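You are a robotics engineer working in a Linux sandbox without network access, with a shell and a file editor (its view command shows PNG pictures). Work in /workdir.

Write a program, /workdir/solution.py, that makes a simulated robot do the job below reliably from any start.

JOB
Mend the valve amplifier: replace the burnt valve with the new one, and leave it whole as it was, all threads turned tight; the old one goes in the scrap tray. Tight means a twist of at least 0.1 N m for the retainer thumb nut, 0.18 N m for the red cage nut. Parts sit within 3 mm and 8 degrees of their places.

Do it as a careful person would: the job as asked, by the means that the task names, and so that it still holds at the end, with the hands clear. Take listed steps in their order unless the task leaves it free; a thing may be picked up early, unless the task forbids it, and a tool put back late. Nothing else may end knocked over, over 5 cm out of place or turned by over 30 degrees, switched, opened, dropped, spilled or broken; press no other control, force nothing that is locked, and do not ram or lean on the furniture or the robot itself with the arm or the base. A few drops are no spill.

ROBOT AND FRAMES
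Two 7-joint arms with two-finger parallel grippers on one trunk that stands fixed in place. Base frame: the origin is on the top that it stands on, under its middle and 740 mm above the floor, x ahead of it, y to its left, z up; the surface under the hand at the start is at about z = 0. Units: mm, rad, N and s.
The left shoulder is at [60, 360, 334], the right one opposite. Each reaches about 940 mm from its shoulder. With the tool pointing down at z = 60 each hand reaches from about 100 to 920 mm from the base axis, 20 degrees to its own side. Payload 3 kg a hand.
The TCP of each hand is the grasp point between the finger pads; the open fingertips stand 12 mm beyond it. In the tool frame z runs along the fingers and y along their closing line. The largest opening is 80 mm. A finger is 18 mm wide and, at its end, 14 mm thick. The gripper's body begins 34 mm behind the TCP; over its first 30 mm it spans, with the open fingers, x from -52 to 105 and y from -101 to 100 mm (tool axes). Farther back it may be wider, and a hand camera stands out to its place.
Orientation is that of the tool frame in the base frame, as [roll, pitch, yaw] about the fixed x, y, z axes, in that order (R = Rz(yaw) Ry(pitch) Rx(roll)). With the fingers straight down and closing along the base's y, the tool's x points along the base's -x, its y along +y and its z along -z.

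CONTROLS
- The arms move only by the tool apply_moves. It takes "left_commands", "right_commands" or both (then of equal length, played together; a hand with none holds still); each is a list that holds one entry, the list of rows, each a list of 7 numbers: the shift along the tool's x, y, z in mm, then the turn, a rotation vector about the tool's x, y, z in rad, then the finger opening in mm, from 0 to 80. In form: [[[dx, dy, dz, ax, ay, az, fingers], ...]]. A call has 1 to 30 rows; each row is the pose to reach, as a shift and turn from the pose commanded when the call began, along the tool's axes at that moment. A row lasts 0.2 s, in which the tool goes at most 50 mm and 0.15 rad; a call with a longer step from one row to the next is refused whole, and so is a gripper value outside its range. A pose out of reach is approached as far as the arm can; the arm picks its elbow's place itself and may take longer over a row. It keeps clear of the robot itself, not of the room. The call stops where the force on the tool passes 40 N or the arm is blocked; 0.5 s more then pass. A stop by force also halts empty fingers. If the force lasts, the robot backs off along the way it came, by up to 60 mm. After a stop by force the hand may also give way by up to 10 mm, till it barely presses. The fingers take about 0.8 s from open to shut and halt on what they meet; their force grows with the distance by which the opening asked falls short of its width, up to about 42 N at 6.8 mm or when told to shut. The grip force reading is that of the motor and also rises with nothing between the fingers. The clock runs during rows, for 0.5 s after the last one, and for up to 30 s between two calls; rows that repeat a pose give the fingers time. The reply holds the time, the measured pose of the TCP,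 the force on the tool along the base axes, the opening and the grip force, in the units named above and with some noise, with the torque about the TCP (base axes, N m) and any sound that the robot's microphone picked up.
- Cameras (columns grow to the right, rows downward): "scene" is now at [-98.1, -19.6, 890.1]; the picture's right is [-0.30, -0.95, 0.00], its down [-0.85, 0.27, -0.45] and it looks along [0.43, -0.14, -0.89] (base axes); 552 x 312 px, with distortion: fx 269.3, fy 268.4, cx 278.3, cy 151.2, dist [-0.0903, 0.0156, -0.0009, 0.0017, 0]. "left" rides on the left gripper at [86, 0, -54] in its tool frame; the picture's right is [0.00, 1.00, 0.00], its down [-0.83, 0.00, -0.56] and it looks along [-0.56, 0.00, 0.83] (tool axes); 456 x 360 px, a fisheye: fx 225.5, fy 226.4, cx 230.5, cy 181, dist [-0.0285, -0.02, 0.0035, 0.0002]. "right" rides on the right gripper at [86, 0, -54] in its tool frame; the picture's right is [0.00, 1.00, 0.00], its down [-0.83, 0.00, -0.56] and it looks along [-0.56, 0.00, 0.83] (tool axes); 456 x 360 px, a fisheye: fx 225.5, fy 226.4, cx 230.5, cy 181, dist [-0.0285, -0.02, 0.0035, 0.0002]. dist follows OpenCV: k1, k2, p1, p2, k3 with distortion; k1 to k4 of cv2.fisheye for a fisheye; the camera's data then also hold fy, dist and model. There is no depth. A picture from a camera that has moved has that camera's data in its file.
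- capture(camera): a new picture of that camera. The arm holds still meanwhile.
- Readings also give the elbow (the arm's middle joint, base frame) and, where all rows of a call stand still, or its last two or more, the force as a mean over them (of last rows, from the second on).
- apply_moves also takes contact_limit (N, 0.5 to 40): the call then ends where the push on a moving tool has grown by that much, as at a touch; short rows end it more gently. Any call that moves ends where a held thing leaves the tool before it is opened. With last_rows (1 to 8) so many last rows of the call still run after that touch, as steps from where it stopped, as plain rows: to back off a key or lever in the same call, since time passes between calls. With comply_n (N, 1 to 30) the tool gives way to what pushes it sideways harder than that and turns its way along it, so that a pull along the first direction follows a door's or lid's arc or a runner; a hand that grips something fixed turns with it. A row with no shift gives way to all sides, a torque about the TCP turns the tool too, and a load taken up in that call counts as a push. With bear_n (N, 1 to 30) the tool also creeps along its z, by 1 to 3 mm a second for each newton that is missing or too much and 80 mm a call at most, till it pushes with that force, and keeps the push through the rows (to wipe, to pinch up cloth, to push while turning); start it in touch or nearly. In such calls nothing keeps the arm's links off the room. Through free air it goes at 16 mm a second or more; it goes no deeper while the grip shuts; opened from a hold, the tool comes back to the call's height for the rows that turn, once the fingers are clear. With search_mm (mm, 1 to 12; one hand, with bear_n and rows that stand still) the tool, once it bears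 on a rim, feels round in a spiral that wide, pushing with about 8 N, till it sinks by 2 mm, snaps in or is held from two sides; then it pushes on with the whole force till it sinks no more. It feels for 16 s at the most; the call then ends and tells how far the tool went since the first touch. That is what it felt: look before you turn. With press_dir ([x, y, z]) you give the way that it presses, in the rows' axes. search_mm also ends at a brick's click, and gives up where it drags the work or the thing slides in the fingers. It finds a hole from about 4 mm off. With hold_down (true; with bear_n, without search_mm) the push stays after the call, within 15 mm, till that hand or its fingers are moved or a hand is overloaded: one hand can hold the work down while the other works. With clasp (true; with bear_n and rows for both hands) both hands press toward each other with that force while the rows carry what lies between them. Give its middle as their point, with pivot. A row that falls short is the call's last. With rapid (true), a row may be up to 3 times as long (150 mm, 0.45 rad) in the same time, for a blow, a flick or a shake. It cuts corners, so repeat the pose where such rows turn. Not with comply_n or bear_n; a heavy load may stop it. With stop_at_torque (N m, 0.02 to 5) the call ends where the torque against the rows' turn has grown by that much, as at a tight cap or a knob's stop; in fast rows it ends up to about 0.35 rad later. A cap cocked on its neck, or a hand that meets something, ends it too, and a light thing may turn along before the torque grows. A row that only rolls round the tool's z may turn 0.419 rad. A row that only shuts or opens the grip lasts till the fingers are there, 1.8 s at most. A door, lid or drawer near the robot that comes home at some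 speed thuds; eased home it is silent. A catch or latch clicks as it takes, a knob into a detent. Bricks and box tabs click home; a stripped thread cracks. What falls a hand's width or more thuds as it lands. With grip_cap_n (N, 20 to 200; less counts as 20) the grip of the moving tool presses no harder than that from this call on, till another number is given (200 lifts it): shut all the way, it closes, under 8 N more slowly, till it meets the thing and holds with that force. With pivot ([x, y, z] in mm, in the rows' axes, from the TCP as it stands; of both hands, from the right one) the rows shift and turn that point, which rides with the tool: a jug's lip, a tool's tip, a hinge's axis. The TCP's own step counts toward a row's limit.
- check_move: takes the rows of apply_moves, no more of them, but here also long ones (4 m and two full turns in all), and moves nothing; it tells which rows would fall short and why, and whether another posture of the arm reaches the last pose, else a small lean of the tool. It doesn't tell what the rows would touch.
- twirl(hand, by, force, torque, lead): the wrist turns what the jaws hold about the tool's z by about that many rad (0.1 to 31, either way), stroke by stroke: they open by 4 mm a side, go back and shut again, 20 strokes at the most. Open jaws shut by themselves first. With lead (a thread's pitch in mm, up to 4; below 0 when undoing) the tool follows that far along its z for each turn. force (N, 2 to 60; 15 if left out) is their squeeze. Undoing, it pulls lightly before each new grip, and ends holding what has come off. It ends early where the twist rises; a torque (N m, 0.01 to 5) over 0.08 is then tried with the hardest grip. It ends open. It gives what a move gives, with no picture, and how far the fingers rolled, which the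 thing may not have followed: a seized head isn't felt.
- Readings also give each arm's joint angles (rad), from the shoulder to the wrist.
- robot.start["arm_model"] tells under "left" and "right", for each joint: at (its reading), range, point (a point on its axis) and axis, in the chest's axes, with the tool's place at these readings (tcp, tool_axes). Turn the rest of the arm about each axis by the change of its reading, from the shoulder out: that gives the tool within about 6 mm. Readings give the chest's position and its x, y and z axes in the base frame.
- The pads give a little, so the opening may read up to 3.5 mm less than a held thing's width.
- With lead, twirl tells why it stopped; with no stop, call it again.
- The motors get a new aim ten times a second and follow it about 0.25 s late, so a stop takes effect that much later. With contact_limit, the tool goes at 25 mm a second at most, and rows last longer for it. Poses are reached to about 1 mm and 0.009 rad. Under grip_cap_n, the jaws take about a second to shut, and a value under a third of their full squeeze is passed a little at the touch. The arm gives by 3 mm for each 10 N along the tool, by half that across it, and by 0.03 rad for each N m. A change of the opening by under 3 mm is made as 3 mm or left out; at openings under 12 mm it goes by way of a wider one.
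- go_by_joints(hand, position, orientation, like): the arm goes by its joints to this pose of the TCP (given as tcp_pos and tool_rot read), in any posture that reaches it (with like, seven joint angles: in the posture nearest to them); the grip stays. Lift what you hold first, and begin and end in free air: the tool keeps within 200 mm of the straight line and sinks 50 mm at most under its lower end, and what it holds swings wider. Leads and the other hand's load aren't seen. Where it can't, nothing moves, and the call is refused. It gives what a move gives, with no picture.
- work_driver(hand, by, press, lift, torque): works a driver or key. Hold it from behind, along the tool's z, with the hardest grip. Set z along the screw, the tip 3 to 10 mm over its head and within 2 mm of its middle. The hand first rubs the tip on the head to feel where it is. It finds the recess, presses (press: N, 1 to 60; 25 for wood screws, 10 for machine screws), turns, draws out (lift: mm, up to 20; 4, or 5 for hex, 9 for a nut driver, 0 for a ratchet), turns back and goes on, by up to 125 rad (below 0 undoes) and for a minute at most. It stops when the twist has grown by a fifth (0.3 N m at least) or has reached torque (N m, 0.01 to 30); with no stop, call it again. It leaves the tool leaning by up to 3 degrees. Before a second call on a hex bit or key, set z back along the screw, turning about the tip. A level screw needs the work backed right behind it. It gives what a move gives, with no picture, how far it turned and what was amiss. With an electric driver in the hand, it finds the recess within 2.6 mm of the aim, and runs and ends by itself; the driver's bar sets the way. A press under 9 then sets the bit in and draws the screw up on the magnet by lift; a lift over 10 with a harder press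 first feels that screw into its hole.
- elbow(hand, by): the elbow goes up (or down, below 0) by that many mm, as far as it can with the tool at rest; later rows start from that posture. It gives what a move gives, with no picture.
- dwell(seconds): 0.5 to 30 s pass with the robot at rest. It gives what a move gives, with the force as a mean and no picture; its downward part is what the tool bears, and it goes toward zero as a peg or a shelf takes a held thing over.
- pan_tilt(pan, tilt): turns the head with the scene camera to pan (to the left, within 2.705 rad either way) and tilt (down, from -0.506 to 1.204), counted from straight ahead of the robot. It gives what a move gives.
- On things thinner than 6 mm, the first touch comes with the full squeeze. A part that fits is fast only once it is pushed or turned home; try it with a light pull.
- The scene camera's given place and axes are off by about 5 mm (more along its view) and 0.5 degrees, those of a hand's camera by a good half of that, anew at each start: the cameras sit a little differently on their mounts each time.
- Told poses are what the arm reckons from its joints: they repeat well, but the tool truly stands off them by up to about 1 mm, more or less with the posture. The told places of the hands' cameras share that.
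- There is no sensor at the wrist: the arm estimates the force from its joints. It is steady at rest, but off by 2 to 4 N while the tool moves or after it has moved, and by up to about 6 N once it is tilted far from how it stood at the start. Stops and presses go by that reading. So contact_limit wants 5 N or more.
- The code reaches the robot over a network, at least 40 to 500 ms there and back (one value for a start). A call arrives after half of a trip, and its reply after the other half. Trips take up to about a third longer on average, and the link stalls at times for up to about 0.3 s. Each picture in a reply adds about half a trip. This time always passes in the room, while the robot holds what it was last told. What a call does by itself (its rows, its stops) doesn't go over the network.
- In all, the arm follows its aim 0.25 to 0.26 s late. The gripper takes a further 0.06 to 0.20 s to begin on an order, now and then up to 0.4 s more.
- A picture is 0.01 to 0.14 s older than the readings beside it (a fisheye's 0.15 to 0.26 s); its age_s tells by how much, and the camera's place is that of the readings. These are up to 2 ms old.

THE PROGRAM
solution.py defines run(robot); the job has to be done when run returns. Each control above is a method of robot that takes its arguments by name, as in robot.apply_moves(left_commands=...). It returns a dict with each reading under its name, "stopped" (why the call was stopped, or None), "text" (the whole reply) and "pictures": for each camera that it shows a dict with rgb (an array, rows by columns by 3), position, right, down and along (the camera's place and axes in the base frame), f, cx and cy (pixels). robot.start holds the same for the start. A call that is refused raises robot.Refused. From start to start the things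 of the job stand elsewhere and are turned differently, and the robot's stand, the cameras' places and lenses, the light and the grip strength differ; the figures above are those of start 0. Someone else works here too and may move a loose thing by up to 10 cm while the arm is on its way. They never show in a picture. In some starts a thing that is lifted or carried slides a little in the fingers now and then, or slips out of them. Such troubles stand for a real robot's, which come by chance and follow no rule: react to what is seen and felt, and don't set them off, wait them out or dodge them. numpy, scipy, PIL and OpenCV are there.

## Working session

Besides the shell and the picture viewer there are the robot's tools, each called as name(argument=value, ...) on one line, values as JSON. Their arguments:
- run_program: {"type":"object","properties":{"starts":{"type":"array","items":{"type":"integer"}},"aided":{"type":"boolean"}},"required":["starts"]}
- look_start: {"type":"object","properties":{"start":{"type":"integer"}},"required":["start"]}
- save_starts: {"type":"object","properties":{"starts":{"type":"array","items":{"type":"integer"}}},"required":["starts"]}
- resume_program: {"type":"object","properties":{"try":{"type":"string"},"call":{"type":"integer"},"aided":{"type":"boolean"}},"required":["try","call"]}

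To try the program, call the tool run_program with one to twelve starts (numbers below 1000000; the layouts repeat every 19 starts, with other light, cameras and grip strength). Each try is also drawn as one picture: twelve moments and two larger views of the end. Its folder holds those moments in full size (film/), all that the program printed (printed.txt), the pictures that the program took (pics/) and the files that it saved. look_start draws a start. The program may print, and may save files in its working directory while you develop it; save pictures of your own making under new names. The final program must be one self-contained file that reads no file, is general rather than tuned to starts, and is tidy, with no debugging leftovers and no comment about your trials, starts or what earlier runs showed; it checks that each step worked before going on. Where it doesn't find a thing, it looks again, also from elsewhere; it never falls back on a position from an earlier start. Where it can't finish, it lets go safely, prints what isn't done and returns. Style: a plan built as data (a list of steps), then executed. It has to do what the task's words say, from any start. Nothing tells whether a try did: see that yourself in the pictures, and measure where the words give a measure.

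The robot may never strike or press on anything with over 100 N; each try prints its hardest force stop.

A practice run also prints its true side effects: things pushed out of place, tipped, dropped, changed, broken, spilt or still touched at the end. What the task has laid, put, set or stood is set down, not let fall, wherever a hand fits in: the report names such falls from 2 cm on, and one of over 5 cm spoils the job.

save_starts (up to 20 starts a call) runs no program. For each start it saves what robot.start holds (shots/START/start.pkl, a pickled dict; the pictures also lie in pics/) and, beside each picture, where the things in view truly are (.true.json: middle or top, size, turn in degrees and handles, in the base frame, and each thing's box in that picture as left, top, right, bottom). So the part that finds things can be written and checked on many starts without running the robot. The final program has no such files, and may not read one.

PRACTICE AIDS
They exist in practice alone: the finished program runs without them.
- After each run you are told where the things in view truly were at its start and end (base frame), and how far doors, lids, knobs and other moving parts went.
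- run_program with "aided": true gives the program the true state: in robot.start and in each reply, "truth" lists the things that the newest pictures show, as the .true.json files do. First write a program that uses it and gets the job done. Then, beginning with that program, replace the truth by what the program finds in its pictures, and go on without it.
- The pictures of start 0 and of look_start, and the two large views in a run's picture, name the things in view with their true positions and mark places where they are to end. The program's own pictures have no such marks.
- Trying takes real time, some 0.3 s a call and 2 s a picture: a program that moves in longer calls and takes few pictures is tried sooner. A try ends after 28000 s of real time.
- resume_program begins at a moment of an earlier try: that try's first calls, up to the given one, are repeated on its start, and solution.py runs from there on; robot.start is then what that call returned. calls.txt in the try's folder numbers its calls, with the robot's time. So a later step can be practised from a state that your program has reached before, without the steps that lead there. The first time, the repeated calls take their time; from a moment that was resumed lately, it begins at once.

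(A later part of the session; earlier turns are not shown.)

```bash
cd /workdir && ls && ls dev && wc -l src/* && cat dev/mk.sh && cat src/a_core.py
```

```text
__pycache__
dev
pics
runs
shots
solution.py
src
start0
aid.py
cam.py
clean_027.py
core.py
e1.py
e2.py
e3.py
e4.py
e5.py
e6.py
e7.py
e8.py
e9.py
ed.py
ev.sh
fake.py
kin.py
layouts.pkl
lg.sh
lib.py
lib0.py
log.py
m1.png
m2.png
mis.sh
mk.sh
mont.py
mounts011.pkl
mv.py
o.png
old
ov1.png
ov2.png
overview.py
room.py
sh.sh
show.py
spy.py
st.py
t1.py
t10.py
t11.py
t12.py
t13.py
t14.py
t15.py
t16.py
t17.py
t18.py
t19.py
t2.py
t20.py
t21.py
t22.py
t23.py
t24.py
t25.py
t26.py
t27.py
t28.py
t29.py
t3.py
t30.py
t31.py
t32.py
t33.py
t34.py
t35.py
t36.py
t37.py
t4.py
t40.py
t41.py
t42.py
t43.py
t44.py
t45.py
t5.py
t6.py
t7.py
t8.py
t9.py
valves.pkl
vis.py
vy.py
x1.py
x2.py
x3.py
x4.py
x5.py
x6.py
x7.py
x7a.py
  298 src/a_core.py
  193 src/b_vis.py
   61 src/c_room.py
  428 src/d_things.py
  292 src/e_bench.py
  570 src/f_job.py
 1842 total
#!/bin/bash
cd /workdir; cat src/[a-f]_*.py "$@" > solution.py; python3 -m py_compile solution.py && wc -l solution.py; python3 -m pyflakes solution.py 2>/dev/null | head
"""Replace the burnt valve of the amplifier with the new one and put everything else back.

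The left hand does the work, guided by its own camera. The right hand holds the new valve
while the left one changes its grip. Lengths are in mm, angles in rad, in the base frame.
"""
import contextlib
import functools
import itertools
import math
from dataclasses import dataclass, replace

import cv2
import numpy as np
from scipy.optimize import least_squares, minimize
from scipy.spatial.transform import Rotation

rad = math.radians
TURN = 2 * math.pi
UP = np.array([0.0, 0.0, 1.0])
TOOL_DOWN = np.diag([-1.0, 1.0, -1.0])
SHOULDERS = {"left": np.array([60.0, 360.0, 334.0]), "right": np.array([60.0, -360.0, 334.0])}
CAMERA = np.array([86.0, 0.0, -54.0])       # a hand's camera in its tool frame
TIP = 12.0                                  # the fingertips stand this far beyond the TCP
HARDEST = 200                               # the grip cap that leaves the full squeeze


class Trouble(Exception):
    """A step did not work out."""


class OutOfReach(Trouble):
    """An arm fell short of a pose."""


# ---------------------------------------------------------------- geometry

def vec(*values):
    return np.array(values, float)


def heading(angle):
    return vec(math.cos(angle), math.sin(angle), 0.0)


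def angle_of(direction):
    return math.atan2(direction[1], direction[0])


def wrap(angle, near=0.0):
    return near + (angle - near + math.pi) % TURN - math.pi


def turn(rotation_vector):
    return Rotation.from_rotvec(rotation_vector).as_matrix()


def rotvec(matrix):
    return Rotation.from_matrix(matrix).as_rotvec()


def roll_pitch_yaw(axes):
    yaw = angle_of(axes[:, 0])
    rest = turn(-UP * yaw) @ axes
    return [math.atan2(-rest[1, 2], rest[1, 1]), math.atan2(-rest[2, 0], rest[0, 0]), yaw]


def level(point, z):
    return vec(point[0], point[1], z)


def apart(points, point):
    """Distance as seen from above."""
    return np.linalg.norm(points[..., :2] - point[:2], axis=-1)


def off_line(points, start, end):
    """Distance, as seen from above, from the stretch between two points."""
    way, offsets = (end - start)[:2], points[..., :2] - start[:2]
    share = np.clip(offsets @ way / (way @ way + 1e-9), 0, 1)
    return np.linalg.norm(offsets - share[..., None] * way, axis=-1)


def pointing_down(yaw, tilt=0.0):
    """Tool axes. At yaw 0 the fingers close along y, the camera toward the robot; tilt lifts the camera."""
    return turn(UP * yaw) @ TOOL_DOWN @ turn(vec(0, tilt, 0))


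def swing_and_yaw(axes):
    """Split tool axes into a yaw about the vertical and the swing away from it that follows."""
    across = np.cross(-UP, axes[:, 2])
    size = np.linalg.norm(across)
    swing = across * math.atan2(size, -axes[2, 2]) / (size + 1e-12)
    return swing, angle_of(-turn(swing).T @ axes[:, 0])


def leg(start, start_axes, end, end_axes, step):
    """Poses along a straight line, close enough together to be rows."""
    spin = rotvec(start_axes.T @ end_axes)
    count = max(1, math.ceil(np.linalg.norm(end - start) / step), math.ceil(np.linalg.norm(spin) / 0.145))
    return [(start + share * (end - start), start_axes @ turn(share * spin))
            for share in np.arange(1, count + 1) / count]


# ---------------------------------------------------------------- hands

class Hand:
    """One arm. It keeps the commanded pose (the aim), as all rows count from there."""

    WRIST = (rad(-186), rad(94))        # the left tool's yaw, counted from the arm's bearing
    CAUGHT = 0.75                       # no roll needs this much torque
    FOLDED = 335.0                      # nearer to its shoulder the hand may meet the robot's body

    def __init__(self, robot, side):
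        self.robot, self.side = robot, side
        self.sign = 1 if side == "left" else -1
        self.reply = robot.start
        self.opening = 80.0
        self.carried_width = None
        self.resync()

    def read(self, name):
        return np.array(self.reply[f"{self.side}_{name}"], float)

    @property
    def pos(self):
        return self.read("tcp_pos")

    @property
    def axes(self):
        return Rotation.from_euler("xyz", self.read("tool_rot")).as_matrix()

    @property
    def yaw(self):
        """The commanded yaw, unwrapped as the wrist stands."""
        near = self.bearing(self.aim) + self.sign * self.read("joint angles")[6]
        return wrap(swing_and_yaw(self.aim_axes)[1], near)

    def resync(self):
        self.aim, self.aim_axes = self.pos, self.axes

    def bearing(self, point):
        return angle_of(point - SHOULDERS[self.side])

    def yaw_range(self, point):
        return sorted(self.bearing(point) + self.sign * end for end in self.WRIST)

    def can_turn_to(self, yaw, point, stretch=0.0):
        low, high = self.yaw_range(point)
        return low - stretch <= wrap(yaw, (low + high) / 2) <= high + stretch

    def play(self, rows, **options):
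        """Run rows. Returns whether a touch that was asked for ended them."""
        rows = [[float(value) for value in row] for row in rows]
        self.reply = self.robot.apply_moves(**{self.side + "_commands": [rows]}, **options)
        stopped = self.reply["stopped"]
        self.opening = rows[-1][6]
        self.aim = self.aim + self.aim_axes @ rows[-1][:3]
        self.aim_axes = self.aim_axes @ turn(rows[-1][3:6])
        miss = max(np.linalg.norm(self.pos - self.aim), 100 * np.linalg.norm(rotvec(self.axes.T @ self.aim_axes)))
        if stopped or "bear_n" in options or miss > 6:
            self.resync()
        if self.carried_width and ("held thing" in (stopped or "") or not self.holds(self.carried_width)):
            self.carried_width = None
            raise Trouble(f"the {self.side} hand lost what it held")
        if stopped and not options.keys() & {"contact_limit", "bear_n"}:
            raise Trouble(stopped)
        if not stopped and miss > (6 if "out of reach" in self.reply["text"] else 25) and "bear_n" not in options:
            raise OutOfReach(f"the {self.side} arm falls short")
        return bool(stopped)

    def row_to(self, position, axes):
        return [*(self.aim_axes.T @ (position - self.aim)), *rotvec(self.aim_axes.T @ axes), self.opening]

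    def follow(self, poses, **options):
        """Pass through (position, axes) poses, one to a row."""
        while poses:
            rows = [self.row_to(*pose) for pose in poses[:30]]
            rows = list(itertools.takewhile(lambda row: np.linalg.norm(row[3:6]) < 2.6, rows))
            poses = poses[len(rows):]
            if self.play(rows, **options):
                return True
        return False

    def go(self, position, axes=None, step=30.0, **options):
        axes = self.aim_axes if axes is None else axes
        return self.follow(leg(self.aim, self.aim_axes, position, axes, step), **options)

    def feel(self, position, step=2.5, limit=8):
        """Creep toward a place. Returns whether the hand met something on the way."""
        return self.go(position, step=step, contact_limit=limit)

    def back_off(self, distance, step=25.0):
        self.go(self.aim - distance * self.aim_axes[:, 2], step=step)

    def route(self, position, axes, floor=lambda *pose: 0.0, bow=0.0):
        """Poses that lead up, across and down. On the way the hand turns as the wrist allows,
        stays above the floor, a function of its pose, and swerves sideways by that share of the distance."""
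        way = level(position - self.aim, 0)
        swing, yaw = swing_and_yaw(self.aim_axes)[0], self.yaw
        end_swing, end_yaw = swing_and_yaw(axes)
        end_yaw = wrap(end_yaw, np.mean(self.yaw_range(position)))
        angle, length = abs(end_yaw - yaw) + np.linalg.norm(end_swing - swing), np.linalg.norm(way)
        shares = np.linspace(0, 1, 1 + max(1, math.ceil(length * (1 + abs(bow)) / 36), math.ceil(angle / 0.145)))
        shoulder = level(SHOULDERS[self.side], 0)
        points = self.aim + np.outer(shares, way) + np.outer(bow * np.sin(math.pi * shares), np.cross(UP, way))
        radii = apart(points, shoulder)
        least = np.interp(shares, (0, 0.2, 0.8, 1), np.minimum((radii[0], np.inf, np.inf, radii[-1]), self.FOLDED))
        points = shoulder + (points - shoulder) * np.maximum(least / radii, 1)[:, None]
        track = [(point, turn(swing + share * (end_swing - swing)) @ pointing_down(yaw + share * (end_yaw - yaw)))
                 for point, share in zip(points, shares)]
        heights = np.maximum([floor(*pose) for pose in track], min(self.aim[2], position[2]))
        heights[[0, -1]] = np.maximum(heights[[0, -1]], (self.aim[2], position[2]))
        heights = (heights - 0.8 * length * np.abs(shares - shares[:, None])).max(axis=1)
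        tops = [(level(point, height), turned) for (point, turned), height in zip(track, heights)]
        across = [pose for start, end in zip(tops[:1] + tops, tops + tops[-1:]) for pose in leg(*start, *end, 48)]
        near = level(position, min(heights[-1], position[2] + 36))
        return (leg(self.aim, self.aim_axes, *tops[0], 30) + across
                + leg(*tops[-1], near, axes, 30) + leg(near, axes, position, axes, 12))

    def reaches(self, poses):
        rows = np.array([self.row_to(*pose) for pose in poses[::-3][::-1][-30:]])
        for before, spin in zip(rows[:, 3:6], rows[1:, 3:6]):
            if np.linalg.norm(spin - before) > math.pi:     # past a half turn, the turn goes on the same way round
                spin *= 1 - TURN / np.linalg.norm(spin)
        return "fall short" not in self.robot.check_move(**{self.side + "_commands": [rows.tolist()]})["text"]

    def travel(self, position, axes, height=0.0):
        self.follow(self.route(position, axes, lambda *pose: height))

    def swing_to(self, position, axes, joints):
        """Go to a pose in the posture nearest to the given joint angles, or else straight there."""
        try:
            self.reply = self.robot.go_by_joints(hand=self.side, position=position.tolist(),
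                                                 orientation=roll_pitch_yaw(axes), like=joints)
        except self.robot.Refused:
            self.go(position, axes)
        self.resync()
        if np.linalg.norm(self.pos - position) > 10:
            raise Trouble(f"the {self.side} arm did not reach its posture")

    def settle(self, position, axes):
        """Take up a pose in free air exactly. The arm ignores tiny steps, so it comes from behind."""
        behind = position - 4 * axes[:, 2]
        for _ in range(3):
            self.follow(leg(self.aim, self.aim_axes, behind, axes, 25) + [(behind, axes)] + [(position, axes)] * 2)
            miss = self.pos - position
            if np.linalg.norm(miss) < 0.5:
                return
            self.aim = self.aim + 0.8 * miss
        if np.linalg.norm(miss) > 3:
            raise Trouble(f"the {self.side} hand cannot take up its pose")

    def holds(self, width):
        return abs(self.read("grip_width") - width) < 4.5

    def fingers(self, opening, **options):
        self.carried_width, shutting = None, opening < self.read("grip_width")
        try:
            self.play([[0, 0, 0, 0, 0, 0, opening]], **options)
        except Trouble:     # a jolt as the fingers let go halts them
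            if shutting:
                raise
            self.play([[0, 0, 0, 0, 0, 0, opening]], **options)

    def grip(self, width, squeeze):
        """Shut the fingers. Returns whether they hold something that wide."""
        self.fingers(0, grip_cap_n=squeeze)
        self.carried_width = width if self.holds(width) else None
        return self.carried_width is not None

    def roll_rows(self, yaw, opening, shift=(0, 0, 0)):
        angle = yaw - self.yaw
        return [[*shift, 0, 0, -part, opening]
                for part in np.linspace(0, angle, 1 + max(1, math.ceil(abs(angle) / 0.41)))[1:]]

    def roll_to(self, yaw):
        self.play(self.roll_rows(yaw, self.opening), stop_at_torque=self.CAUGHT)

    def wind_back(self, yaw, opening, height):
        """Open, take up the height, yield a little to a sideways push and roll to a yaw."""
        push = level(self.read("force"), 0)
        shift = self.aim_axes.T @ (UP * (height - self.aim[2]) + 0.07 * push * (np.linalg.norm(push) > 5))
        self.carried_width = None
        self.play([[0, 0, 0, 0, 0, 0, opening], [*shift, 0, 0, 0, opening]]
                  + self.roll_rows(yaw, opening, shift), stop_at_torque=self.CAUGHT)
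        if np.linalg.norm(self.pos - self.aim) > 2.5:
            raise Trouble("the open fingers catch on something")

    def twirl(self, angle, torque, pitch):
        """Turn a nut in with a light grip, and on with the hardest one once it meets its seat.
        Returns whether the twist rose to the torque, and whether the seat was felt at all."""
        self.reply = self.robot.twirl(hand=self.side, by=angle, force=20, torque=torque, lead=pitch)
        self.opening, self.carried_width = float(self.read("grip_width")), None
        self.resync()
        return "torque asked for" in (self.reply["stopped"] or ""), self.reply["strokes"] > 1

    def picture(self):
        return self.robot.capture(camera=self.side)["pictures"][self.side]
```

```bash
cd /workdir && cat src/b_vis.py src/c_room.py
```

```text
# ---------------------------------------------------------------- pictures

class View:
    """A picture with its camera. The mount is a small shift and turn of the camera in its own axes."""

    def __init__(self, picture, mount=np.zeros(6)):
        self.picture = picture
        self.rgb = picture["rgb"].astype(np.float32)
        told = np.array([picture["right"], picture["down"], picture["along"]], float).T
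        told = Rotation.from_matrix(told).as_matrix()
        self.eye = np.array(picture["position"], float) + told @ mount[:3]
        self.axes = told @ turn(mount[3:])
        self.focal = vec(picture["f"], picture["fy"])
        self.centre = vec(picture["cx"], picture["cy"])

    def project(self, points):
        """Pixels of points; those outside the lens's field get a pixel outside the picture."""
        seen = (np.asarray(points, float) - self.eye) @ self.axes
        k = self.picture["dist"]
        off_axis = np.hypot(seen[..., 0], seen[..., 1]) + 1e-9
        angle = np.arctan2(off_axis, seen[..., 2])
        if self.picture["model"] == "fisheye":
            bent = angle * np.polyval([k[3], k[2], k[1], k[0], 1], angle ** 2)
        else:
            bent = np.tan(angle) * np.polyval([k[4], k[1], k[0], 1], np.tan(angle) ** 2)
        pixels = seen[..., :2] * (bent / off_axis)[..., None] * self.focal + self.centre
        return np.where((angle < 1.0)[..., None], pixels, -100.0)

    def sees(self, points):
        """Whether points lie within the picture; of a hand's camera, in the part clear of the fingers."""
        height, width = self.rgb.shape[:2]
        pixels = self.project(points)
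        bottom = 0.65 * height if self.picture["model"] == "fisheye" else height
        return ((pixels > 2) & (pixels < vec(width, bottom) - 2)).all(-1)

    def sample(self, points):
        """Colours at a grid of points, black where they are out of sight."""
        pixels = self.project(points).astype(np.float32)
        return np.clip(cv2.remap(self.rgb, pixels[..., 0], pixels[..., 1], cv2.INTER_CUBIC), 0, 255)


class Chart:
    """A view laid flat on the level plane through a point: rows run along y, columns along x."""

    def __init__(self, view, middle, reach, cell):
        self.middle, self.cell, self.half = np.array(middle, float), cell, round(reach / cell)
        steps = np.arange(-self.half, self.half + 1) * cell
        self.points = self.middle + np.stack([*np.meshgrid(steps, steps), np.zeros((steps.size,) * 2)], -1)
        self.rgb = view.sample(self.points)
        self.seen = view.sees(self.points)

    def blur(self, layer, sigma):
        """A mean over the surroundings that leaves out what is out of sight."""
        weight = self.seen.astype(np.float32)
        return blur(layer * weight, sigma / self.cell) / np.maximum(blur(weight, sigma / self.cell), 0.05)

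    def point(self, column, row):
        return self.middle + vec(column - self.half, row - self.half, 0) * self.cell

    def lookup(self, layer, points):
        cells = ((points - self.middle)[..., :2] / self.cell + self.half).astype(np.float32)
        cells = cells.reshape(1, -1, 2) if cells.ndim < 3 else cells
        values = cv2.remap(layer, cells[..., 0], cells[..., 1], cv2.INTER_LINEAR, borderMode=cv2.BORDER_REPLICATE)
        return values.reshape(points.shape[:-1])


def redness(rgb):
    red, green, blue = np.moveaxis(rgb, -1, 0)
    return (red - green - 1.5 * np.abs(green - blue)) / (red + 25)


def yellowness(rgb):
    red, green, blue = np.moveaxis(rgb, -1, 0)
    return (np.minimum(red, 1.35 * green) - blue) / (red + 25)


def blur(image, sigma):
    return cv2.GaussianBlur(image, (0, 0), sigma)


def disc(radius):
    return cv2.getStructuringElement(cv2.MORPH_ELLIPSE, (2 * round(radius) + 1,) * 2)


def edge_field(rgb, sigma):
    """Edges as doubled-angle vectors, whose length levels off at 1 for a clear edge."""
    smooth = blur(np.log(rgb + 30), sigma)
    gx, gy = (cv2.Sobel(smooth, cv2.CV_32F, *order) * sigma / 8 for order in ((1, 0), (0, 1)))
    strength = (gx * gx + gy * gy).sum(-1)
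    field = np.stack([(gx * gx - gy * gy).sum(-1), (2 * gx * gy).sum(-1)], -1)
    return field / (np.sqrt(strength + 1e-9) * (np.sqrt(strength) + 0.08))[..., None]


def circle(radius, x=0.0, span=math.pi, facing=0.0, squash=1.0):
    """An outline: rows of x, y and the direction across the edge, about a millimetre apart."""
    angles = facing + np.linspace(-span, span, max(24, round(2 * span * radius)), endpoint=False)
    cos, sin = np.cos(angles), np.sin(angles)
    return np.column_stack([x + radius * squash * cos, radius * sin, np.arctan2(squash * sin, cos)])


def lengthwise(start, end, *offsets):
    return np.array([(x, sign * y, math.pi / 2) for x in np.arange(start, end + 0.1)
                     for y in offsets for sign in (-1, 1)])


def crosswise(reach, *places):
    return np.array([(x, y, 0.0) for x in places for y in np.arange(-reach, reach + 0.1)])


def slots(places, direction=0.0):
    """Narrow slots across an outline, at both sides of its middle. A quarter turn stands for their absence."""
    return np.array([(sign * x + edge, y, direction) for x in places for sign in (-1, 1)
                     for edge in (-1.5, 1.5) for y in np.linspace(-14, 14, 6)])


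def placed(outline, x, y, yaw):
    """The outline's points in the plane and the doubled-angle vectors of its edges."""
    points = np.column_stack([outline[:, :2], np.zeros(len(outline))]) @ turn(UP * yaw).T + vec(x, y, 0)
    across = 2 * (outline[:, 2] + yaw)
    return points, np.column_stack([np.cos(across), np.sin(across)])


def extent(outline):
    return np.linalg.norm(outline[:, :2], axis=1).max()


def match_outline(views, outline, around, reach, yaws, cell, cues=lambda charts: {}):
    """How well a level outline lies on the edges that the views agree on, at best, with its place and yaw.
    The function `cues` gives layers of bonuses, each with the place along the outline's x at which it counts."""
    size = extent(outline)
    charts = [Chart(view, around, reach + size + 4 * cell, cell) for view in views]
    chart, bonuses = charts[0], cues(charts)
    field = np.mean([edge_field(chart.rgb, 1.5) for chart in charts], axis=0)
    half = math.ceil(size / cell) + 1
    best = (-np.inf, None)
    for yaw in yaws:
        points, edges = placed(outline, 0, 0, yaw)
        xs, ys = (np.round(points[:, :2] / cell).astype(int) + half).T
        stamp = np.zeros((2 * half + 1, 2 * half + 1, 2), np.float32)
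        np.add.at(stamp, (ys, xs), edges / len(edges))
        scores = cv2.matchTemplate(field, stamp, cv2.TM_CCORR)
        for along, layer in bonuses.items():
            x, y, _ = np.round(along * heading(yaw) / cell).astype(int) + half
            scores += layer[y:y + len(scores), x:x + len(scores)]
        _, score, _, (column, row) = cv2.minMaxLoc(scores)
        if score > best[0]:
            best = score, vec(*chart.point(column + half, row + half)[:2], yaw * size)
    layers = cv2.split(field)

    def misfit(pose):
        points, edges = placed(outline, pose[0], pose[1], pose[2] / size)
        return -np.mean(sum(chart.lookup(layer, points) * edge for layer, edge in zip(layers, edges.T)))

    fit = minimize(misfit, best[1], method="Nelder-Mead",
                   options={"initial_simplex": best[1] + cell * np.eye(4, 3), "xatol": 0.03})
    return best[0] + misfit(best[1]) - fit.fun, level(fit.x, around[2]), fit.x[2] / size


def peaks(chart, response, spacing, count):
    """The points of a chart's highest peaks, the highest first."""
    size = 2 * round(spacing / chart.cell) + 1
    tops = response == cv2.dilate(response, np.ones((size, size), np.uint8))
    return chart.points[tops][np.argsort(-response[tops])[:count]]


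def middle_of_peak(places, response, share):
    return np.average(places, weights=np.maximum(response - share * response.max(), 1e-9))


def blobs(chart, mask):
    """The points of each connected patch of a mask, the largest first."""
    count, labels = cv2.connectedComponents(mask.astype(np.uint8))
    sizes = np.bincount(labels.ravel())
    return [chart.points[labels == label] for label in sorted(range(1, count), key=lambda n: -sizes[n])[:12]]


def fit_disc(view, guess, radius, colour):
    """The middle of a round top, from its far rim, where its colour gives way to the background."""
    middle, radii = np.array(guess, float), np.linspace(radius - 3.5, radius + 3.5, 36)
    for _ in range(4):
        angles = angle_of(middle - view.eye) + np.linspace(-1.6, 1.6, 48)
        spokes = np.column_stack([np.cos(angles), np.sin(angles), 0 * angles])
        tint = view.sample(middle + spokes[:, None] * radii[None, :, None]) @ colour
        inside, outside = tint[:, :6].mean(1, keepdims=True), tint[:, -6:].mean(1, keepdims=True)
        share = np.clip((tint - outside) / np.maximum(inside - outside, 5), 0, 1).mean(1)
        rim = (middle + spokes * (radii[0] + 7 * share)[:, None])[:, :2]
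        fit = least_squares(lambda xy: np.linalg.norm(rim - xy, axis=1) - radius, middle[:2],
                            loss="cauchy", f_scale=0.25)
        middle = level(fit.x, middle[2])
    sound = (np.abs(fit.fun) < 0.7) & (inside - outside > 12).ravel()
    return middle, sound.mean()


# ---------------------------------------------------------------- room for the hand

def solid(x_range, y_range, top):
    """Points on the sides and the top of a block that stands on the table."""
    xs, ys = (np.linspace(*span, 2 + int((span[1] - span[0]) / 8)) for span in (x_range, y_range))
    points = np.stack(np.meshgrid(xs, ys, np.linspace(2, top, 2 + int(top / 12))), -1).reshape(-1, 3)
    return points[np.isin(points[:, 0], x_range) | np.isin(points[:, 1], y_range) | (points[:, 2] == top)]


def columns(points, top, lean=np.zeros(3)):
    """Points on upright or leaning lines that rise from the table at the given places."""
    heights = np.linspace(2, top, 2 + int(top / 15))
    return (points * vec(1, 1, 0) + heights[:, None, None] * (UP + lean)).reshape(-1, 3)


def hand_blocks(opening):
    """The hand in its own axes: x from, x to, |y| from, |y| to, and how far along z each part reaches."""
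    half = opening / 2
    return np.array([(-10.5, 10.5, half, half + 14, TIP), (-10.5, 10.5, half, half + 20, -8),
                     (-12, 12, half, half + 26, -15), (-21, 21, 0, 102, -34), (-52, 0, 0, 22, -38),
                     (72, 115, 0, 16, -45), (0, 72, 0, 16, -58), (-50, 50, 0, 50, -105),
                     (-30, 30, 0, 92, -108), (-70, 70, 0, 70, -200), (-70, 70, 0, 70, -340)])


def plate(x_from, x_to, y_from, y_to, z):
    """Points on a rectangle across the tool's z and on its mirror image."""
    xs, ys = (np.linspace(low, high, 2 + int((high - low) / 30)) for low, high in ((x_from, x_to), (y_from, y_to)))
    return np.array([(x, sign * y, z) for x in xs for y in ys for sign in (1, -1)])


def hand_points(opening):
    return np.vstack([plate(*block) for block in hand_blocks(opening)])


def clearance(position, axes, opening, obstacles):
    """The least gap between the obstacles' points and the hand on its way in along the fingers."""
    x, y, z = ((obstacles - position) @ axes).T
    y, blocks = np.abs(y), hand_blocks(opening)[:, :, None]
    gaps = np.stack([np.maximum(blocks[:, 0] - x, x - blocks[:, 1]),
                     np.maximum(blocks[:, 2] - y, y - blocks[:, 3]), z - blocks[:, 4]])
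    return np.linalg.norm(np.maximum(gaps, 0), axis=0).min(initial=50.0)


class Terrain:
    """The heights of what stands on the table, on a grid of centimetres and widened by three of them."""

    def __init__(self, points):
        heights = np.full((240, 240), 30, np.float32)
        np.maximum.at(heights, self.cells(points), points[:, 2])
        self.heights = cv2.dilate(heights, disc(3))

    @staticmethod
    def cells(points):
        return tuple(np.clip(np.round(points[:, :2] / 10).astype(int) + 120, 0, 239).T)

    def floor(self, shape, position, axes):
        """The least height of the TCP at which a shape that rides with the tool passes well above it all."""
        offsets = shape @ axes.T
        return (self.heights[self.cells(position + offsets)] - offsets[:, 2]).max() + 18
```

```bash
cd /workdir && cat src/d_things.py
```

```text
# ---------------------------------------------------------------- the things of the job

# The amplifier's frame: under the post, x toward its back, y to its left.
CHASSIS = np.vstack([solid(*block) for block in (
    ((-43, 130), (-126, 121), 52), ((-57, -43), (-6, 16), 44), ((-57, -43), (49, 71), 44),      # box, knobs
    ((-4, 4), (-4, 4), 174), ((-4, 4), (-38, -30), 152), ((-4, 4), (-100, -92), 152),           # post, studs
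    ((-12, 12), (28, 90), 110), ((66, 124), (-88, -27), 104), ((66, 126), (27, 103), 112))])    # cans, coils
FITTED = {"cage": solid((-28, 28), (-113, 113), 162), "retainer": solid((-18, 18), (-106, -24), 138),
          "burnt valve": solid((-14, 14), (-79, -51), 138), "new valve": solid((-14, 14), (-79, -51), 138)}
SOCKET, SOCKET_GRIP = -65.0, 122.0

# A valve, along its axis from the tips of its pins.
VALVE_MIDDLE, BASE_GRIP, TOP_GRIP = 42.5, 22.0, 69.0
GLASS, BASE, RIB = 28.0, 31.5, 16.2


@dataclass
class Aspect:
    """One of the ways in which a loose thing can lie, as it looks from above."""

    outline: np.ndarray
    height: float           # of the outline over the ground
    middle: float           # the height at which the fingers take it
    span: float             # the yaws up to this one look different
    rightings: tuple = ()   # unless it is upright: the grips that tip it on toward that
    handicap: float = 0.0   # the lead that it needs over another aspect


@dataclass
class Sighting:
    score: float
    position: np.ndarray
    yaw: float
    aspect: Aspect

    @property
    def ground(self):
        return self.position[2] - self.aspect.height


@dataclass(eq=False)
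class Part:
    """A piece that comes off the amplifier and goes back. Heights are those of the TCP that holds it."""

    name: str
    seat: float             # its place, to the left of the post
    seated: float           # the height there
    standing: float         # the height when it stands on the table
    top: float              # its top, counted from the TCP
    size: tuple             # its length and the width that the fingers take
    gap: float              # the opening that passes it
    parking: tuple          # a handy place on the table, in the amplifier's frame, and the hand's yaw there
    aspects: list           # upright first
    least_score: float

    def __post_init__(self):
        self.lying = None   # (its top, the yaw of a hand that takes it) while it is off the amplifier
        self.astray = False     # whether it may be anywhere and lie in any way

    @property
    def fitted(self):
        return not self.lying

    @property
    def height(self):
        return self.standing + self.top

    @property
    def underside(self):
        return plate(-self.size[0] / 2, self.size[0] / 2, 0, self.size[1] / 2, self.standing)

    def cues(self, chart):
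        return {}

    def body(self, top, yaw):
        length, width = vec(*self.size) / 2
        return solid((-length, length), (-width, width), top[2]) @ turn(UP * yaw).T + level(top, 0)


class Cover(Part):
    def sightings(self, view, around, reach, yaw, doubt):
        yaws = yaw + np.linspace(-doubt, doubt, 1 + 2 * math.ceil(doubt / rad(2)))
        score, position, yaw = match_outline([view], self.aspects[0].outline, around, reach, yaws, 0.6)
        return [(position, yaw)] if score > self.least_score else []

    def hand_yaws(self, yaw):
        return [yaw, yaw + math.pi]


@dataclass(eq=False)
class Nut(Part):
    radius: float
    tint: object            # a function that tells how much a colour is like the nut's
    colour: np.ndarray
    pitch: float
    tight: float            # the twist that is asked for
    lowest: float = 0.0     # the height that keeps the turning fingers off what lies below
    sweep: tuple = None     # the hand's yaws that keep them off the post

    THREAD, COLLAR = 6 * TURN, 4.2

    def __post_init__(self):
        super().__post_init__()
        self.undone = 0.0   # how far it has been turned out

    @property
    def on_thread(self):
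        return self.seated + self.pitch * np.clip(self.undone, 0, self.THREAD + math.pi) / TURN

    def spots(self, chart):
        """How much of the nut's colour each place has, and how much more than its surroundings."""
        tint = self.tint(chart.rgb)
        core = blur(tint, 0.5 * self.radius / chart.cell)
        return core, core - blur(tint, 1.5 * self.radius / chart.cell)

    def cues(self, chart):
        core, spots = self.spots(chart)
        return {0: np.clip(np.minimum(2 * spots, core), 0, 0.25) + np.clip(4 * (core - 0.06), -0.25, 0)}

    def sightings(self, view, around, reach, yaw=0.0, doubt=None):
        chart = Chart(view, around, reach + 2 * self.radius, 0.6 if reach < 40 else 1.2)
        (core, spots), found = self.spots(chart), []
        for guess in peaks(chart, spots, self.radius, 5):
            if apart(guess, around) < reach + self.radius and chart.lookup(core, guess[None])[0] > 0.15:
                side_in_view = self.height * level(guess - view.eye, 0) / (view.eye - guess)[2]
                middle, sound = fit_disc(view, guess + 0.4 * side_in_view, self.radius, self.colour)
                if sound > 0.6:
                    found.append((middle, yaw))
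        return sorted(found, key=lambda sighting: apart(sighting[0], around))

    def shows_collar(self, view, rim):
        """Whether a slanted view shows the dark bore above the rim, as it is when the nut lies upside down."""
        patch = placed(circle(0.8), 0, 0, 0)[0]
        shades = view.sample(rim + patch + UP * vec(0, self.COLLAR)[:, None, None]).mean((1, 2)) + 20
        return shades[1] < 0.75 * shades[0]

    def hand_yaws(self, yaw):
        return [yaw + rad(angle) for angle in (0, 30, -30, 60, -60, 90, -90, 180)]


@dataclass(eq=False)
class Valve:
    name: str
    fitted: bool
    lying: tuple = None     # (its middle, the heading from pins to top) once it is known to lie somewhere

    size, height, least_score = (85, 32), 15.0, 0.7
    aspects = [Aspect(np.vstack([lengthwise(-29, -8, 16, 16), lengthwise(-4, 28, 14.5), lengthwise(-41, -33, 2, 5, 8),
                                 crosswise(14, -30, -4, 28), circle(14.5, 28, span=1.5)]), height, height, TURN)]

    def cues(self, chart):
        """Glinting pins, a dark base with a thin red rib, and a darkish glass."""
        grey, red = np.log(chart.rgb.mean(-1) + 20), redness(blur(chart.rgb, 0.8 / chart.cell))
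        glint, round_about = np.maximum(grey - chart.blur(grey, 3), 0), chart.blur(grey, 35)
        rib = cv2.dilate(red - np.maximum(chart.blur(red, 6), 0), disc(19 / chart.cell))
        return {-35: 2 * np.minimum(chart.blur(glint, 4), 0.06),
                -18: 0.5 * np.clip(round_about - chart.blur(grey, 5), -0.3, 0.3) + 1.2 * np.clip(rib - 0.03, 0, 0.12),
                20: 0.6 * np.clip(round_about - chart.blur(grey, 10), -0.3, 0.15)}

    def frame(self):
        """The tips of its pins as it lies, and its axes: along it, across it and down."""
        middle, angle = self.lying
        axes = lying_axes(angle) @ turn(vec(0, -0.04, 0))
        return middle - VALVE_MIDDLE * axes[:, 0], axes


def lying_axes(yaw):
    return turn(UP * yaw) @ np.diag([1.0, -1.0, -1.0])


@dataclass
class SideGrip:
    """A way to take a lying thing: that far along it, the TCP that far short of its axis."""

    along: float
    side: int               # 1: the camera toward the thing's top
    pitch: float = 0.0      # the fingers slant toward its foot
    lean: float = 0.0       # the hand leans round its axis
    short: float = 0.0
    gap: float = 36.0       # the opening on the way in
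    width: float = GLASS    # of what is then between the fingers
    spin: float = 0.0       # a round thing can be taken from any side
    tip: float = 0.0        # how far the hand is to raise the thing's top before it sets it down

    def pose(self, origin, axes):
        axes = axes @ turn(UP * self.spin) @ turn(vec(self.lean, 0, 0))
        return (origin + axes @ vec(self.along, 0, -self.short),
                axes @ turn(vec(0, -self.pitch, 0)) @ np.diag([self.side, self.side, 1]))

    @property
    def bite(self):
        """The share of a round thing's width that lies between the ends of the fingers."""
        above_axis = self.short - TIP * math.cos(self.pitch) - 9 * abs(math.sin(self.pitch))
        return math.sqrt(1 - min(1, max(0, 2 * above_axis / self.width)) ** 2)


def fitting(grips, frame, ground, obstacles, least_gap):
    """Those of the grips that leave the hand room, raised off the ground as needed, the handiest first."""
    obstacles, rated = obstacles[obstacles[:, 2] > ground + 4], []
    obstacles = obstacles[apart(obstacles, frame[0]) < 320]
    for grip in grips:
        position, axes = grip.pose(*frame)
        most, lowest = max(10.5, grip.short), position[2] + (hand_points(grip.gap) @ axes[2]).min()
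        grip.short += max(0, ground + 2.2 - lowest) / math.cos(grip.lean)
        if grip.short <= most:
            gap = clearance(*grip.pose(*frame), grip.gap, obstacles)
            awkward = 6 * abs(grip.lean) + 3 * abs(grip.pitch) + 0.02 * abs(grip.along - grips[0].along)
            if gap >= least_gap:
                rated.append((min(gap, 8) - awkward - 0.3 * grip.short, grip))
    return [grip for _, grip in sorted(rated, key=lambda pair: -pair[0])]


def valve_grips(valve, obstacles, places, shorts, least_gap):
    grips = [SideGrip(along, side, rad(pitch), rad(lean), short, *((36, GLASS) if along > VALVE_MIDDLE else (40, BASE)))
             for along, side, pitch, lean, short in itertools.product(
                 places, (1, -1), (0, 15, -15, 30), (0, 8, -8, 15, -15, 22, -22, 30, -30), shorts)]
    return fitting(grips, valve.frame(), valve.lying[0][2] - valve.height, obstacles, least_gap)


def part_grips(part, seen, frame, obstacles):
    """Grips on a part as it is seen to lie: first those that right it, then those that only move it."""
    span, holds = seen.aspect.span, dict(gap=part.gap, width=part.size[1])
    righting = [replace(grip, spin=spin, **holds) for grip in seen.aspect.rightings
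                for spin in np.arange(0, TURN, span or rad(20))]
    spins, leans = ((0, 12, -12), (0, 10, -10, 20, -20)) if span else (range(0, 180, 15), (0,))
    plain = [SideGrip(0, side, rad(pitch), rad(lean), spin=rad(spin), **holds) for spin, side, pitch, lean
             in itertools.product(spins, (-1, 1), (0, 25, -25, 12, -12, 38, -38, 50, -50), leans)]
    if span == TURN:    # a nut that has fallen over can also be taken by its ends
        plain += [replace(grip, spin=grip.spin + rad(90), width=part.height) for grip in plain]
    return [grip for grips in (righting, plain) for grip in fitting(grips, frame, seen.ground, obstacles, 2.5)]


def ways_out(valve, obstacles):
    """Shifts along the table that bring a hemmed-in valve toward the open, the best first."""
    pins, axes = valve.frame()
    obstacles = obstacles[(obstacles[:, 2] > pins[2] - 11) & (apart(obstacles, pins) < 320)]
    low, rated = obstacles[obstacles[:, 2] < pins[2] + 15], []

    def valve_gap(shift):
        return off_line(low, pins + shift + 14 * axes[:, 0], pins + shift + 71 * axes[:, 0]).min(initial=50)

    for angle, distance in itertools.product(np.arange(0, TURN, rad(22.5)), (15, 28, 45, 70)):
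        shift = distance * heading(valve.lying[1] + angle)
        gaps = [valve_gap(stage) for stage in np.linspace(0, shift, 6)]
        if min(gaps) > min(gaps[0], 20) - 1:
            room = max(clearance(*SideGrip(along, side, 0, rad(lean), 2).pose(pins + shift, axes), 36, obstacles)
                       for along, side, lean in itertools.product((52, 63), (1, -1), (0, 10, -10)))
            rated.append((min(room, 10) + 0.5 * min(gaps[1], 22) + 0.1 * min(gaps[-1], 35) - 0.04 * distance, shift))
    return [shift for _, shift in sorted(rated, key=lambda pair: -pair[0])]


def drags(valve, obstacles):
    """Pinches high up on a valve, each with a shift that the hand has room to draw it by, the best first."""
    pins, axes = valve.frame()
    pinches = valve_grips(valve, obstacles, (23, 50, 64), (0, 10, 14, 17, 19.5, 22.5, 24), 1.5)
    pinches = sorted((pinch for pinch in pinches if pinch.bite > 0.8), key=lambda pinch: pinch.bite < 0.87)
    obstacles = obstacles[(obstacles[:, 2] > pins[2] - 11) & (apart(obstacles, pins) < 320)]
    for shift, pinch in itertools.product(ways_out(valve, obstacles), pinches):
        if all(clearance(*pinch.pose(pins + stage, axes), pinch.gap, obstacles) > 1
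               for stage in np.linspace(shift, shift / 5, 5)):
            yield pinch, shift


NUT_RIGHTINGS = SideGrip(0, 1, rad(25), tip=rad(75)), SideGrip(0, -1, rad(50), tip=rad(75))


def nut_aspects(radius, head, collar, bore=None):
    """A knurled head on a short collar: on end, on its side, and leaning on the rims of both."""
    rings, neck = (radius, bore, bore) if bore else (radius,), -head / 2 - Nut.COLLAR
    flank = np.vstack([lengthwise(-head / 2, head / 2, radius, radius), lengthwise(neck, -head / 2 - 1, collar),
                       crosswise(radius - 1, head / 2), crosswise(collar - 1, neck),
                       [row for row in crosswise(radius - 1, -head / 2) if abs(row[1]) > collar]])
    lean = math.atan2(Nut.COLLAR, radius - collar)
    sin, cos = math.sin(lean), math.cos(lean)
    slanted = np.vstack([circle(radius, -head / 2 * sin, math.pi / 2, math.pi, cos),
                         *(circle(ring, head / 2 * sin, squash=cos) for ring in rings)])
    straightenings = [SideGrip(0, side, rad(pitch), tip=lean) for side, pitch in ((1, 0), (1, 20), (-1, 20), (-1, 38))]
    return [Aspect(np.vstack([circle(ring) for ring in rings]), head / 2 - neck, -neck, 0),
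            Aspect(flank, radius, radius, TURN, NUT_RIGHTINGS),
            Aspect(slanted, collar * sin + (head / 2 - neck) * cos, collar * sin - neck * cos, TURN, straightenings)]


def make_parts():
    thumb_nut = dict(seated=153.5, standing=18.0, top=-4.5, size=(18, 17), gap=28, least_score=0.45,
                     aspects=nut_aspects(9.1, 9.3, 4.5, 2.2), radius=9.1, tint=brassiness,
                     colour=vec(0.5, 0.5, -1), pitch=0.8, tight=0.1, lowest=157.7)
    cage = np.vstack([lengthwise(-110, 110, 27), slots(range(26, 99, 9)), *[crosswise(25, -112, 112)] * 2,
                      *[circle(3.3), slots((17, 107), rad(90))] * 3])
    retainer = np.vstack([lengthwise(-33, 33, 18), crosswise(10, -41, 41), circle(11.6), circle(3, -31), circle(3, 31)])
    on_its_lugs = Aspect(retainer, 10, 8, math.pi, (SideGrip(22, -1, rad(50), tip=rad(100)),), 0.06)
    parts = [
        Cover("cage", 0, 145.0, 93.0, 16.0, (224, 54), 72, (235, 555, 0), [Aspect(cage, 109, 93, math.pi)], 0.22),
        Cover("retainer", SOCKET, 148.3, 14.3, -11.3, (82, 36), 48, (265, 400, rad(-90)),
              [Aspect(retainer, 3, 8, math.pi), on_its_lugs], 0.42),
        Nut("red cage nut", 0, 175.5, 14.8, 2.5, (28, 26.5), 38, (130, 475, rad(-90)),
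            nut_aspects(13.45, 13.1, 7), 0.5, radius=13.45, tint=redness, colour=vec(1, -0.5, -0.5),
            pitch=1.0, tight=0.18),
        Nut("outer thumb nut", -96, parking=(145, 400, rad(-90)), **thumb_nut),
        Nut("inner thumb nut", -34, parking=(200, 400, rad(-90)), sweep=(rad(-146), rad(-34)), **thumb_nut)]
    return {part.name: part for part in parts}


def brassiness(rgb):
    return yellowness(rgb) - 0.3


def red_spots(view):
    """Places in a wide picture that look like the red nut on top of the dark cage."""
    chart = Chart(view, vec(420, 0, 175), 480, 3.0)
    red, grey = redness(chart.rgb), np.log(chart.rgb.mean(-1) + 20)
    spots = blur(red, 2.5) - blur(np.maximum(red, 0), 8) - 0.15 * (chart.blur(grey, 30) - chart.blur(grey, 150))
    return peaks(chart, np.where(chart.seen & (blur(red, 2) > 0.05), spots, -1).astype(np.float32), 40, 3)


def calibrate(pictures, nut, guess):
    """How the camera truly sits on the hand, and where the nut is, from several views of the nut."""
    mount, top = np.zeros(6), guess
    for _ in range(2):
        sighted = []
        for picture in pictures:
            view = View(picture, mount)
            for middle, _ in nut.sightings(view, top, 20)[:1]:
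                mm_per_pixel = np.linalg.norm(middle - view.eye) / picture["f"]
                sighted.append((picture, view.project(middle), mm_per_pixel))
        if len(sighted) < 4:
            raise Trouble("the red nut is not seen well enough")

        def misfit(x):
            misses = [(View(picture, x[:6]).project(level(x[6:], top[2])) - pixel) * scale
                      for picture, pixel, scale in sighted]
            return np.concatenate([x[:3] / 2.5, x[3:6] / 0.006, np.ravel(misses) / 0.15])

        fit = least_squares(misfit, [*mount, *top[:2]], x_scale=[1, 1, 1, 0.003, 0.003, 0.003, 1, 1],
                            loss="soft_l1", f_scale=2.5)
        mount, top = fit.x[:6], level(fit.x[6:], top[2])
    if np.median(np.abs(fit.fun[6:])) > 3:
        raise Trouble("the views of the red nut disagree")
    return mount, top


def find_tray(view, around, reach):
    """The middle of the yellow tray and the points of its rim."""
    chart = Chart(view, level(around, 30), reach + 90, 2.0)
    for points in blobs(chart, chart.seen & (yellowness(blur(chart.rgb, 1)) > 0.38)):
        middle, sides, _ = box = cv2.minAreaRect(points[:, :2].astype(np.float32))
        if 100 < min(sides) < 135 and 120 < max(sides) < 155 and len(points) * 4 > 0.6 * np.prod(sides):
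            corners = cv2.boxPoints(box)
            rim = np.linspace(corners, np.roll(corners, 1, 0), 18).reshape(-1, 2)
            return level(middle, 4), columns(np.column_stack([rim, np.zeros(len(rim))]), 31)
    return None


def find_loose(thing, views, around, reach, grounds, shunned):
    """The best sighting of a thing that lies in any way on any of the grounds, and not below a shunned point."""
    def cues(charts):
        chart, each = charts[0], [thing.cues(chart) for chart in charts]
        bonuses = {along: np.median([layers[along] for layers in each], axis=0) for along in each[0]}
        taken = np.zeros(chart.seen.shape, np.uint8)
        above = shunned[shunned[:, 2] > chart.middle[2] + 12]
        for x, y in np.round((above - chart.middle)[:, :2] / chart.cell + chart.half).astype(int):
            cv2.circle(taken, (int(x), int(y)), math.ceil(7 / chart.cell), 1, -1)
        bonuses[0] = bonuses.get(0, 0) - np.median([~chart.seen for chart in charts], axis=0) - taken
        return bonuses

    found = []
    for aspect, ground in itertools.product(thing.aspects, grounds):
        size = extent(aspect.outline)
        cell = max(0.4, min(0.7, size / 30)) if reach < 40 else max(1.2, size / 40)
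        yaws = np.linspace(0, aspect.span, max(1, round(aspect.span * size / cell / 3)), endpoint=False)
        found.append(Sighting(*match_outline(views, aspect.outline, level(around, ground + aspect.height),
                                             reach, yaws, cell, cues), aspect))
    return max(found, key=lambda seen: seen.score - seen.aspect.handicap)


def find_mark(view, foot):
    """The heading of the red rib on an upright valve's base, if it is in view. The base's sides tell its middle."""
    facing, heights = angle_of(view.eye - foot), UP * np.arange(17, 31)[:, None, None]
    across, steps, shifts = heading(facing + rad(90)), np.linspace(-20, 20, 161), np.linspace(-3.5, 3.5, 71)
    shade = np.log(view.sample(foot + steps[:, None] * across + heights)[..., 1:].mean(-1) + 20)
    slope = np.abs(np.gradient(np.median(shade, axis=0)))
    sides = sum(np.sqrt(np.interp(shifts + side, steps, slope) + 0.002) for side in (16, -16))
    foot = foot + across * middle_of_peak(shifts, sides, 0.85)
    sines = np.linspace(-0.98, 0.98, 60)
    ring = RIB * np.array([heading(facing + angle) for angle in np.arcsin(sines)])
    red = np.median(redness(view.sample(foot + ring + heights)), axis=0)
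    return facing + math.asin(middle_of_peak(sines, red, 0.6)) if red.max() > 0.14 else None


def against_mat(chart):
    """How much brighter and how much warmer than the mat each cell of a chart is."""
    logs = np.log(blur(chart.rgb, 0.7) + 15)
    bright, warm = logs.mean(-1), logs[..., 0] - logs[..., 2]
    mat = chart.seen & (warm < np.percentile(warm[chart.seen], 45))
    return bright - np.median(bright[mat]), warm - np.median(warm[mat])


def wooden_things(view, around):
    """Points on the blocks and boards that lie round a place. Things may stand on a board."""
    chart = Chart(view, level(around, 20), 170, 1.5)
    _, warm = against_mat(chart)
    wood = cv2.morphologyEx((chart.seen & (warm > 0.2)).astype(np.uint8), cv2.MORPH_OPEN, np.ones((7, 7), np.uint8))
    rim = (wood > cv2.erode(wood, np.ones((3, 3), np.uint8))) & (np.indices(wood.shape).sum(0) % 2 == 0)
    sparse = (np.indices(wood.shape) % 6 == 0).all(0)
    boards = np.zeros_like(wood)
    for contour in cv2.findContours(wood, cv2.RETR_EXTERNAL, cv2.CHAIN_APPROX_SIMPLE)[0]:
        if max(cv2.minAreaRect(contour)[1]) * chart.cell > 130:
            cv2.fillConvexPoly(boards, cv2.convexHull(contour), 1)
    laden = cv2.erode(boards, disc(12)) > 0
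    return np.vstack([columns(chart.points[rim | (wood > 0) & sparse], 21), columns(chart.points[laden & sparse], 49)])


def pale_things(view, around):
    """Places on the table where something pale stands, such as a leaflet."""
    chart = Chart(view, level(around, 0), 330, 3.0)
    bright, warm = against_mat(chart)
    pale = (chart.seen & (bright + 2 * np.minimum(warm, 0.08) > 0.42) & (warm < 0.3)).astype(np.uint8)
    pale = cv2.morphologyEx(pale, cv2.MORPH_OPEN, np.ones((3, 3), np.uint8))
    return chart.points[(pale > 0) & (np.indices(pale.shape) % 4 == 0).all(0)]


def free_room(view, around):
    """A chart of the table, and on it the distance to the nearest place that is not bare mat, lit or shaded."""
    chart = Chart(view, level(around, 0), 260, 2.5)
    bright, warm = against_mat(chart)
    plain = chart.seen & (-1.1 < bright) & (bright < 0.45) & (np.abs(warm) < 0.2)
    return chart, cv2.distanceTransform(plain.astype(np.uint8), cv2.DIST_L2, 3) * chart.cell
```

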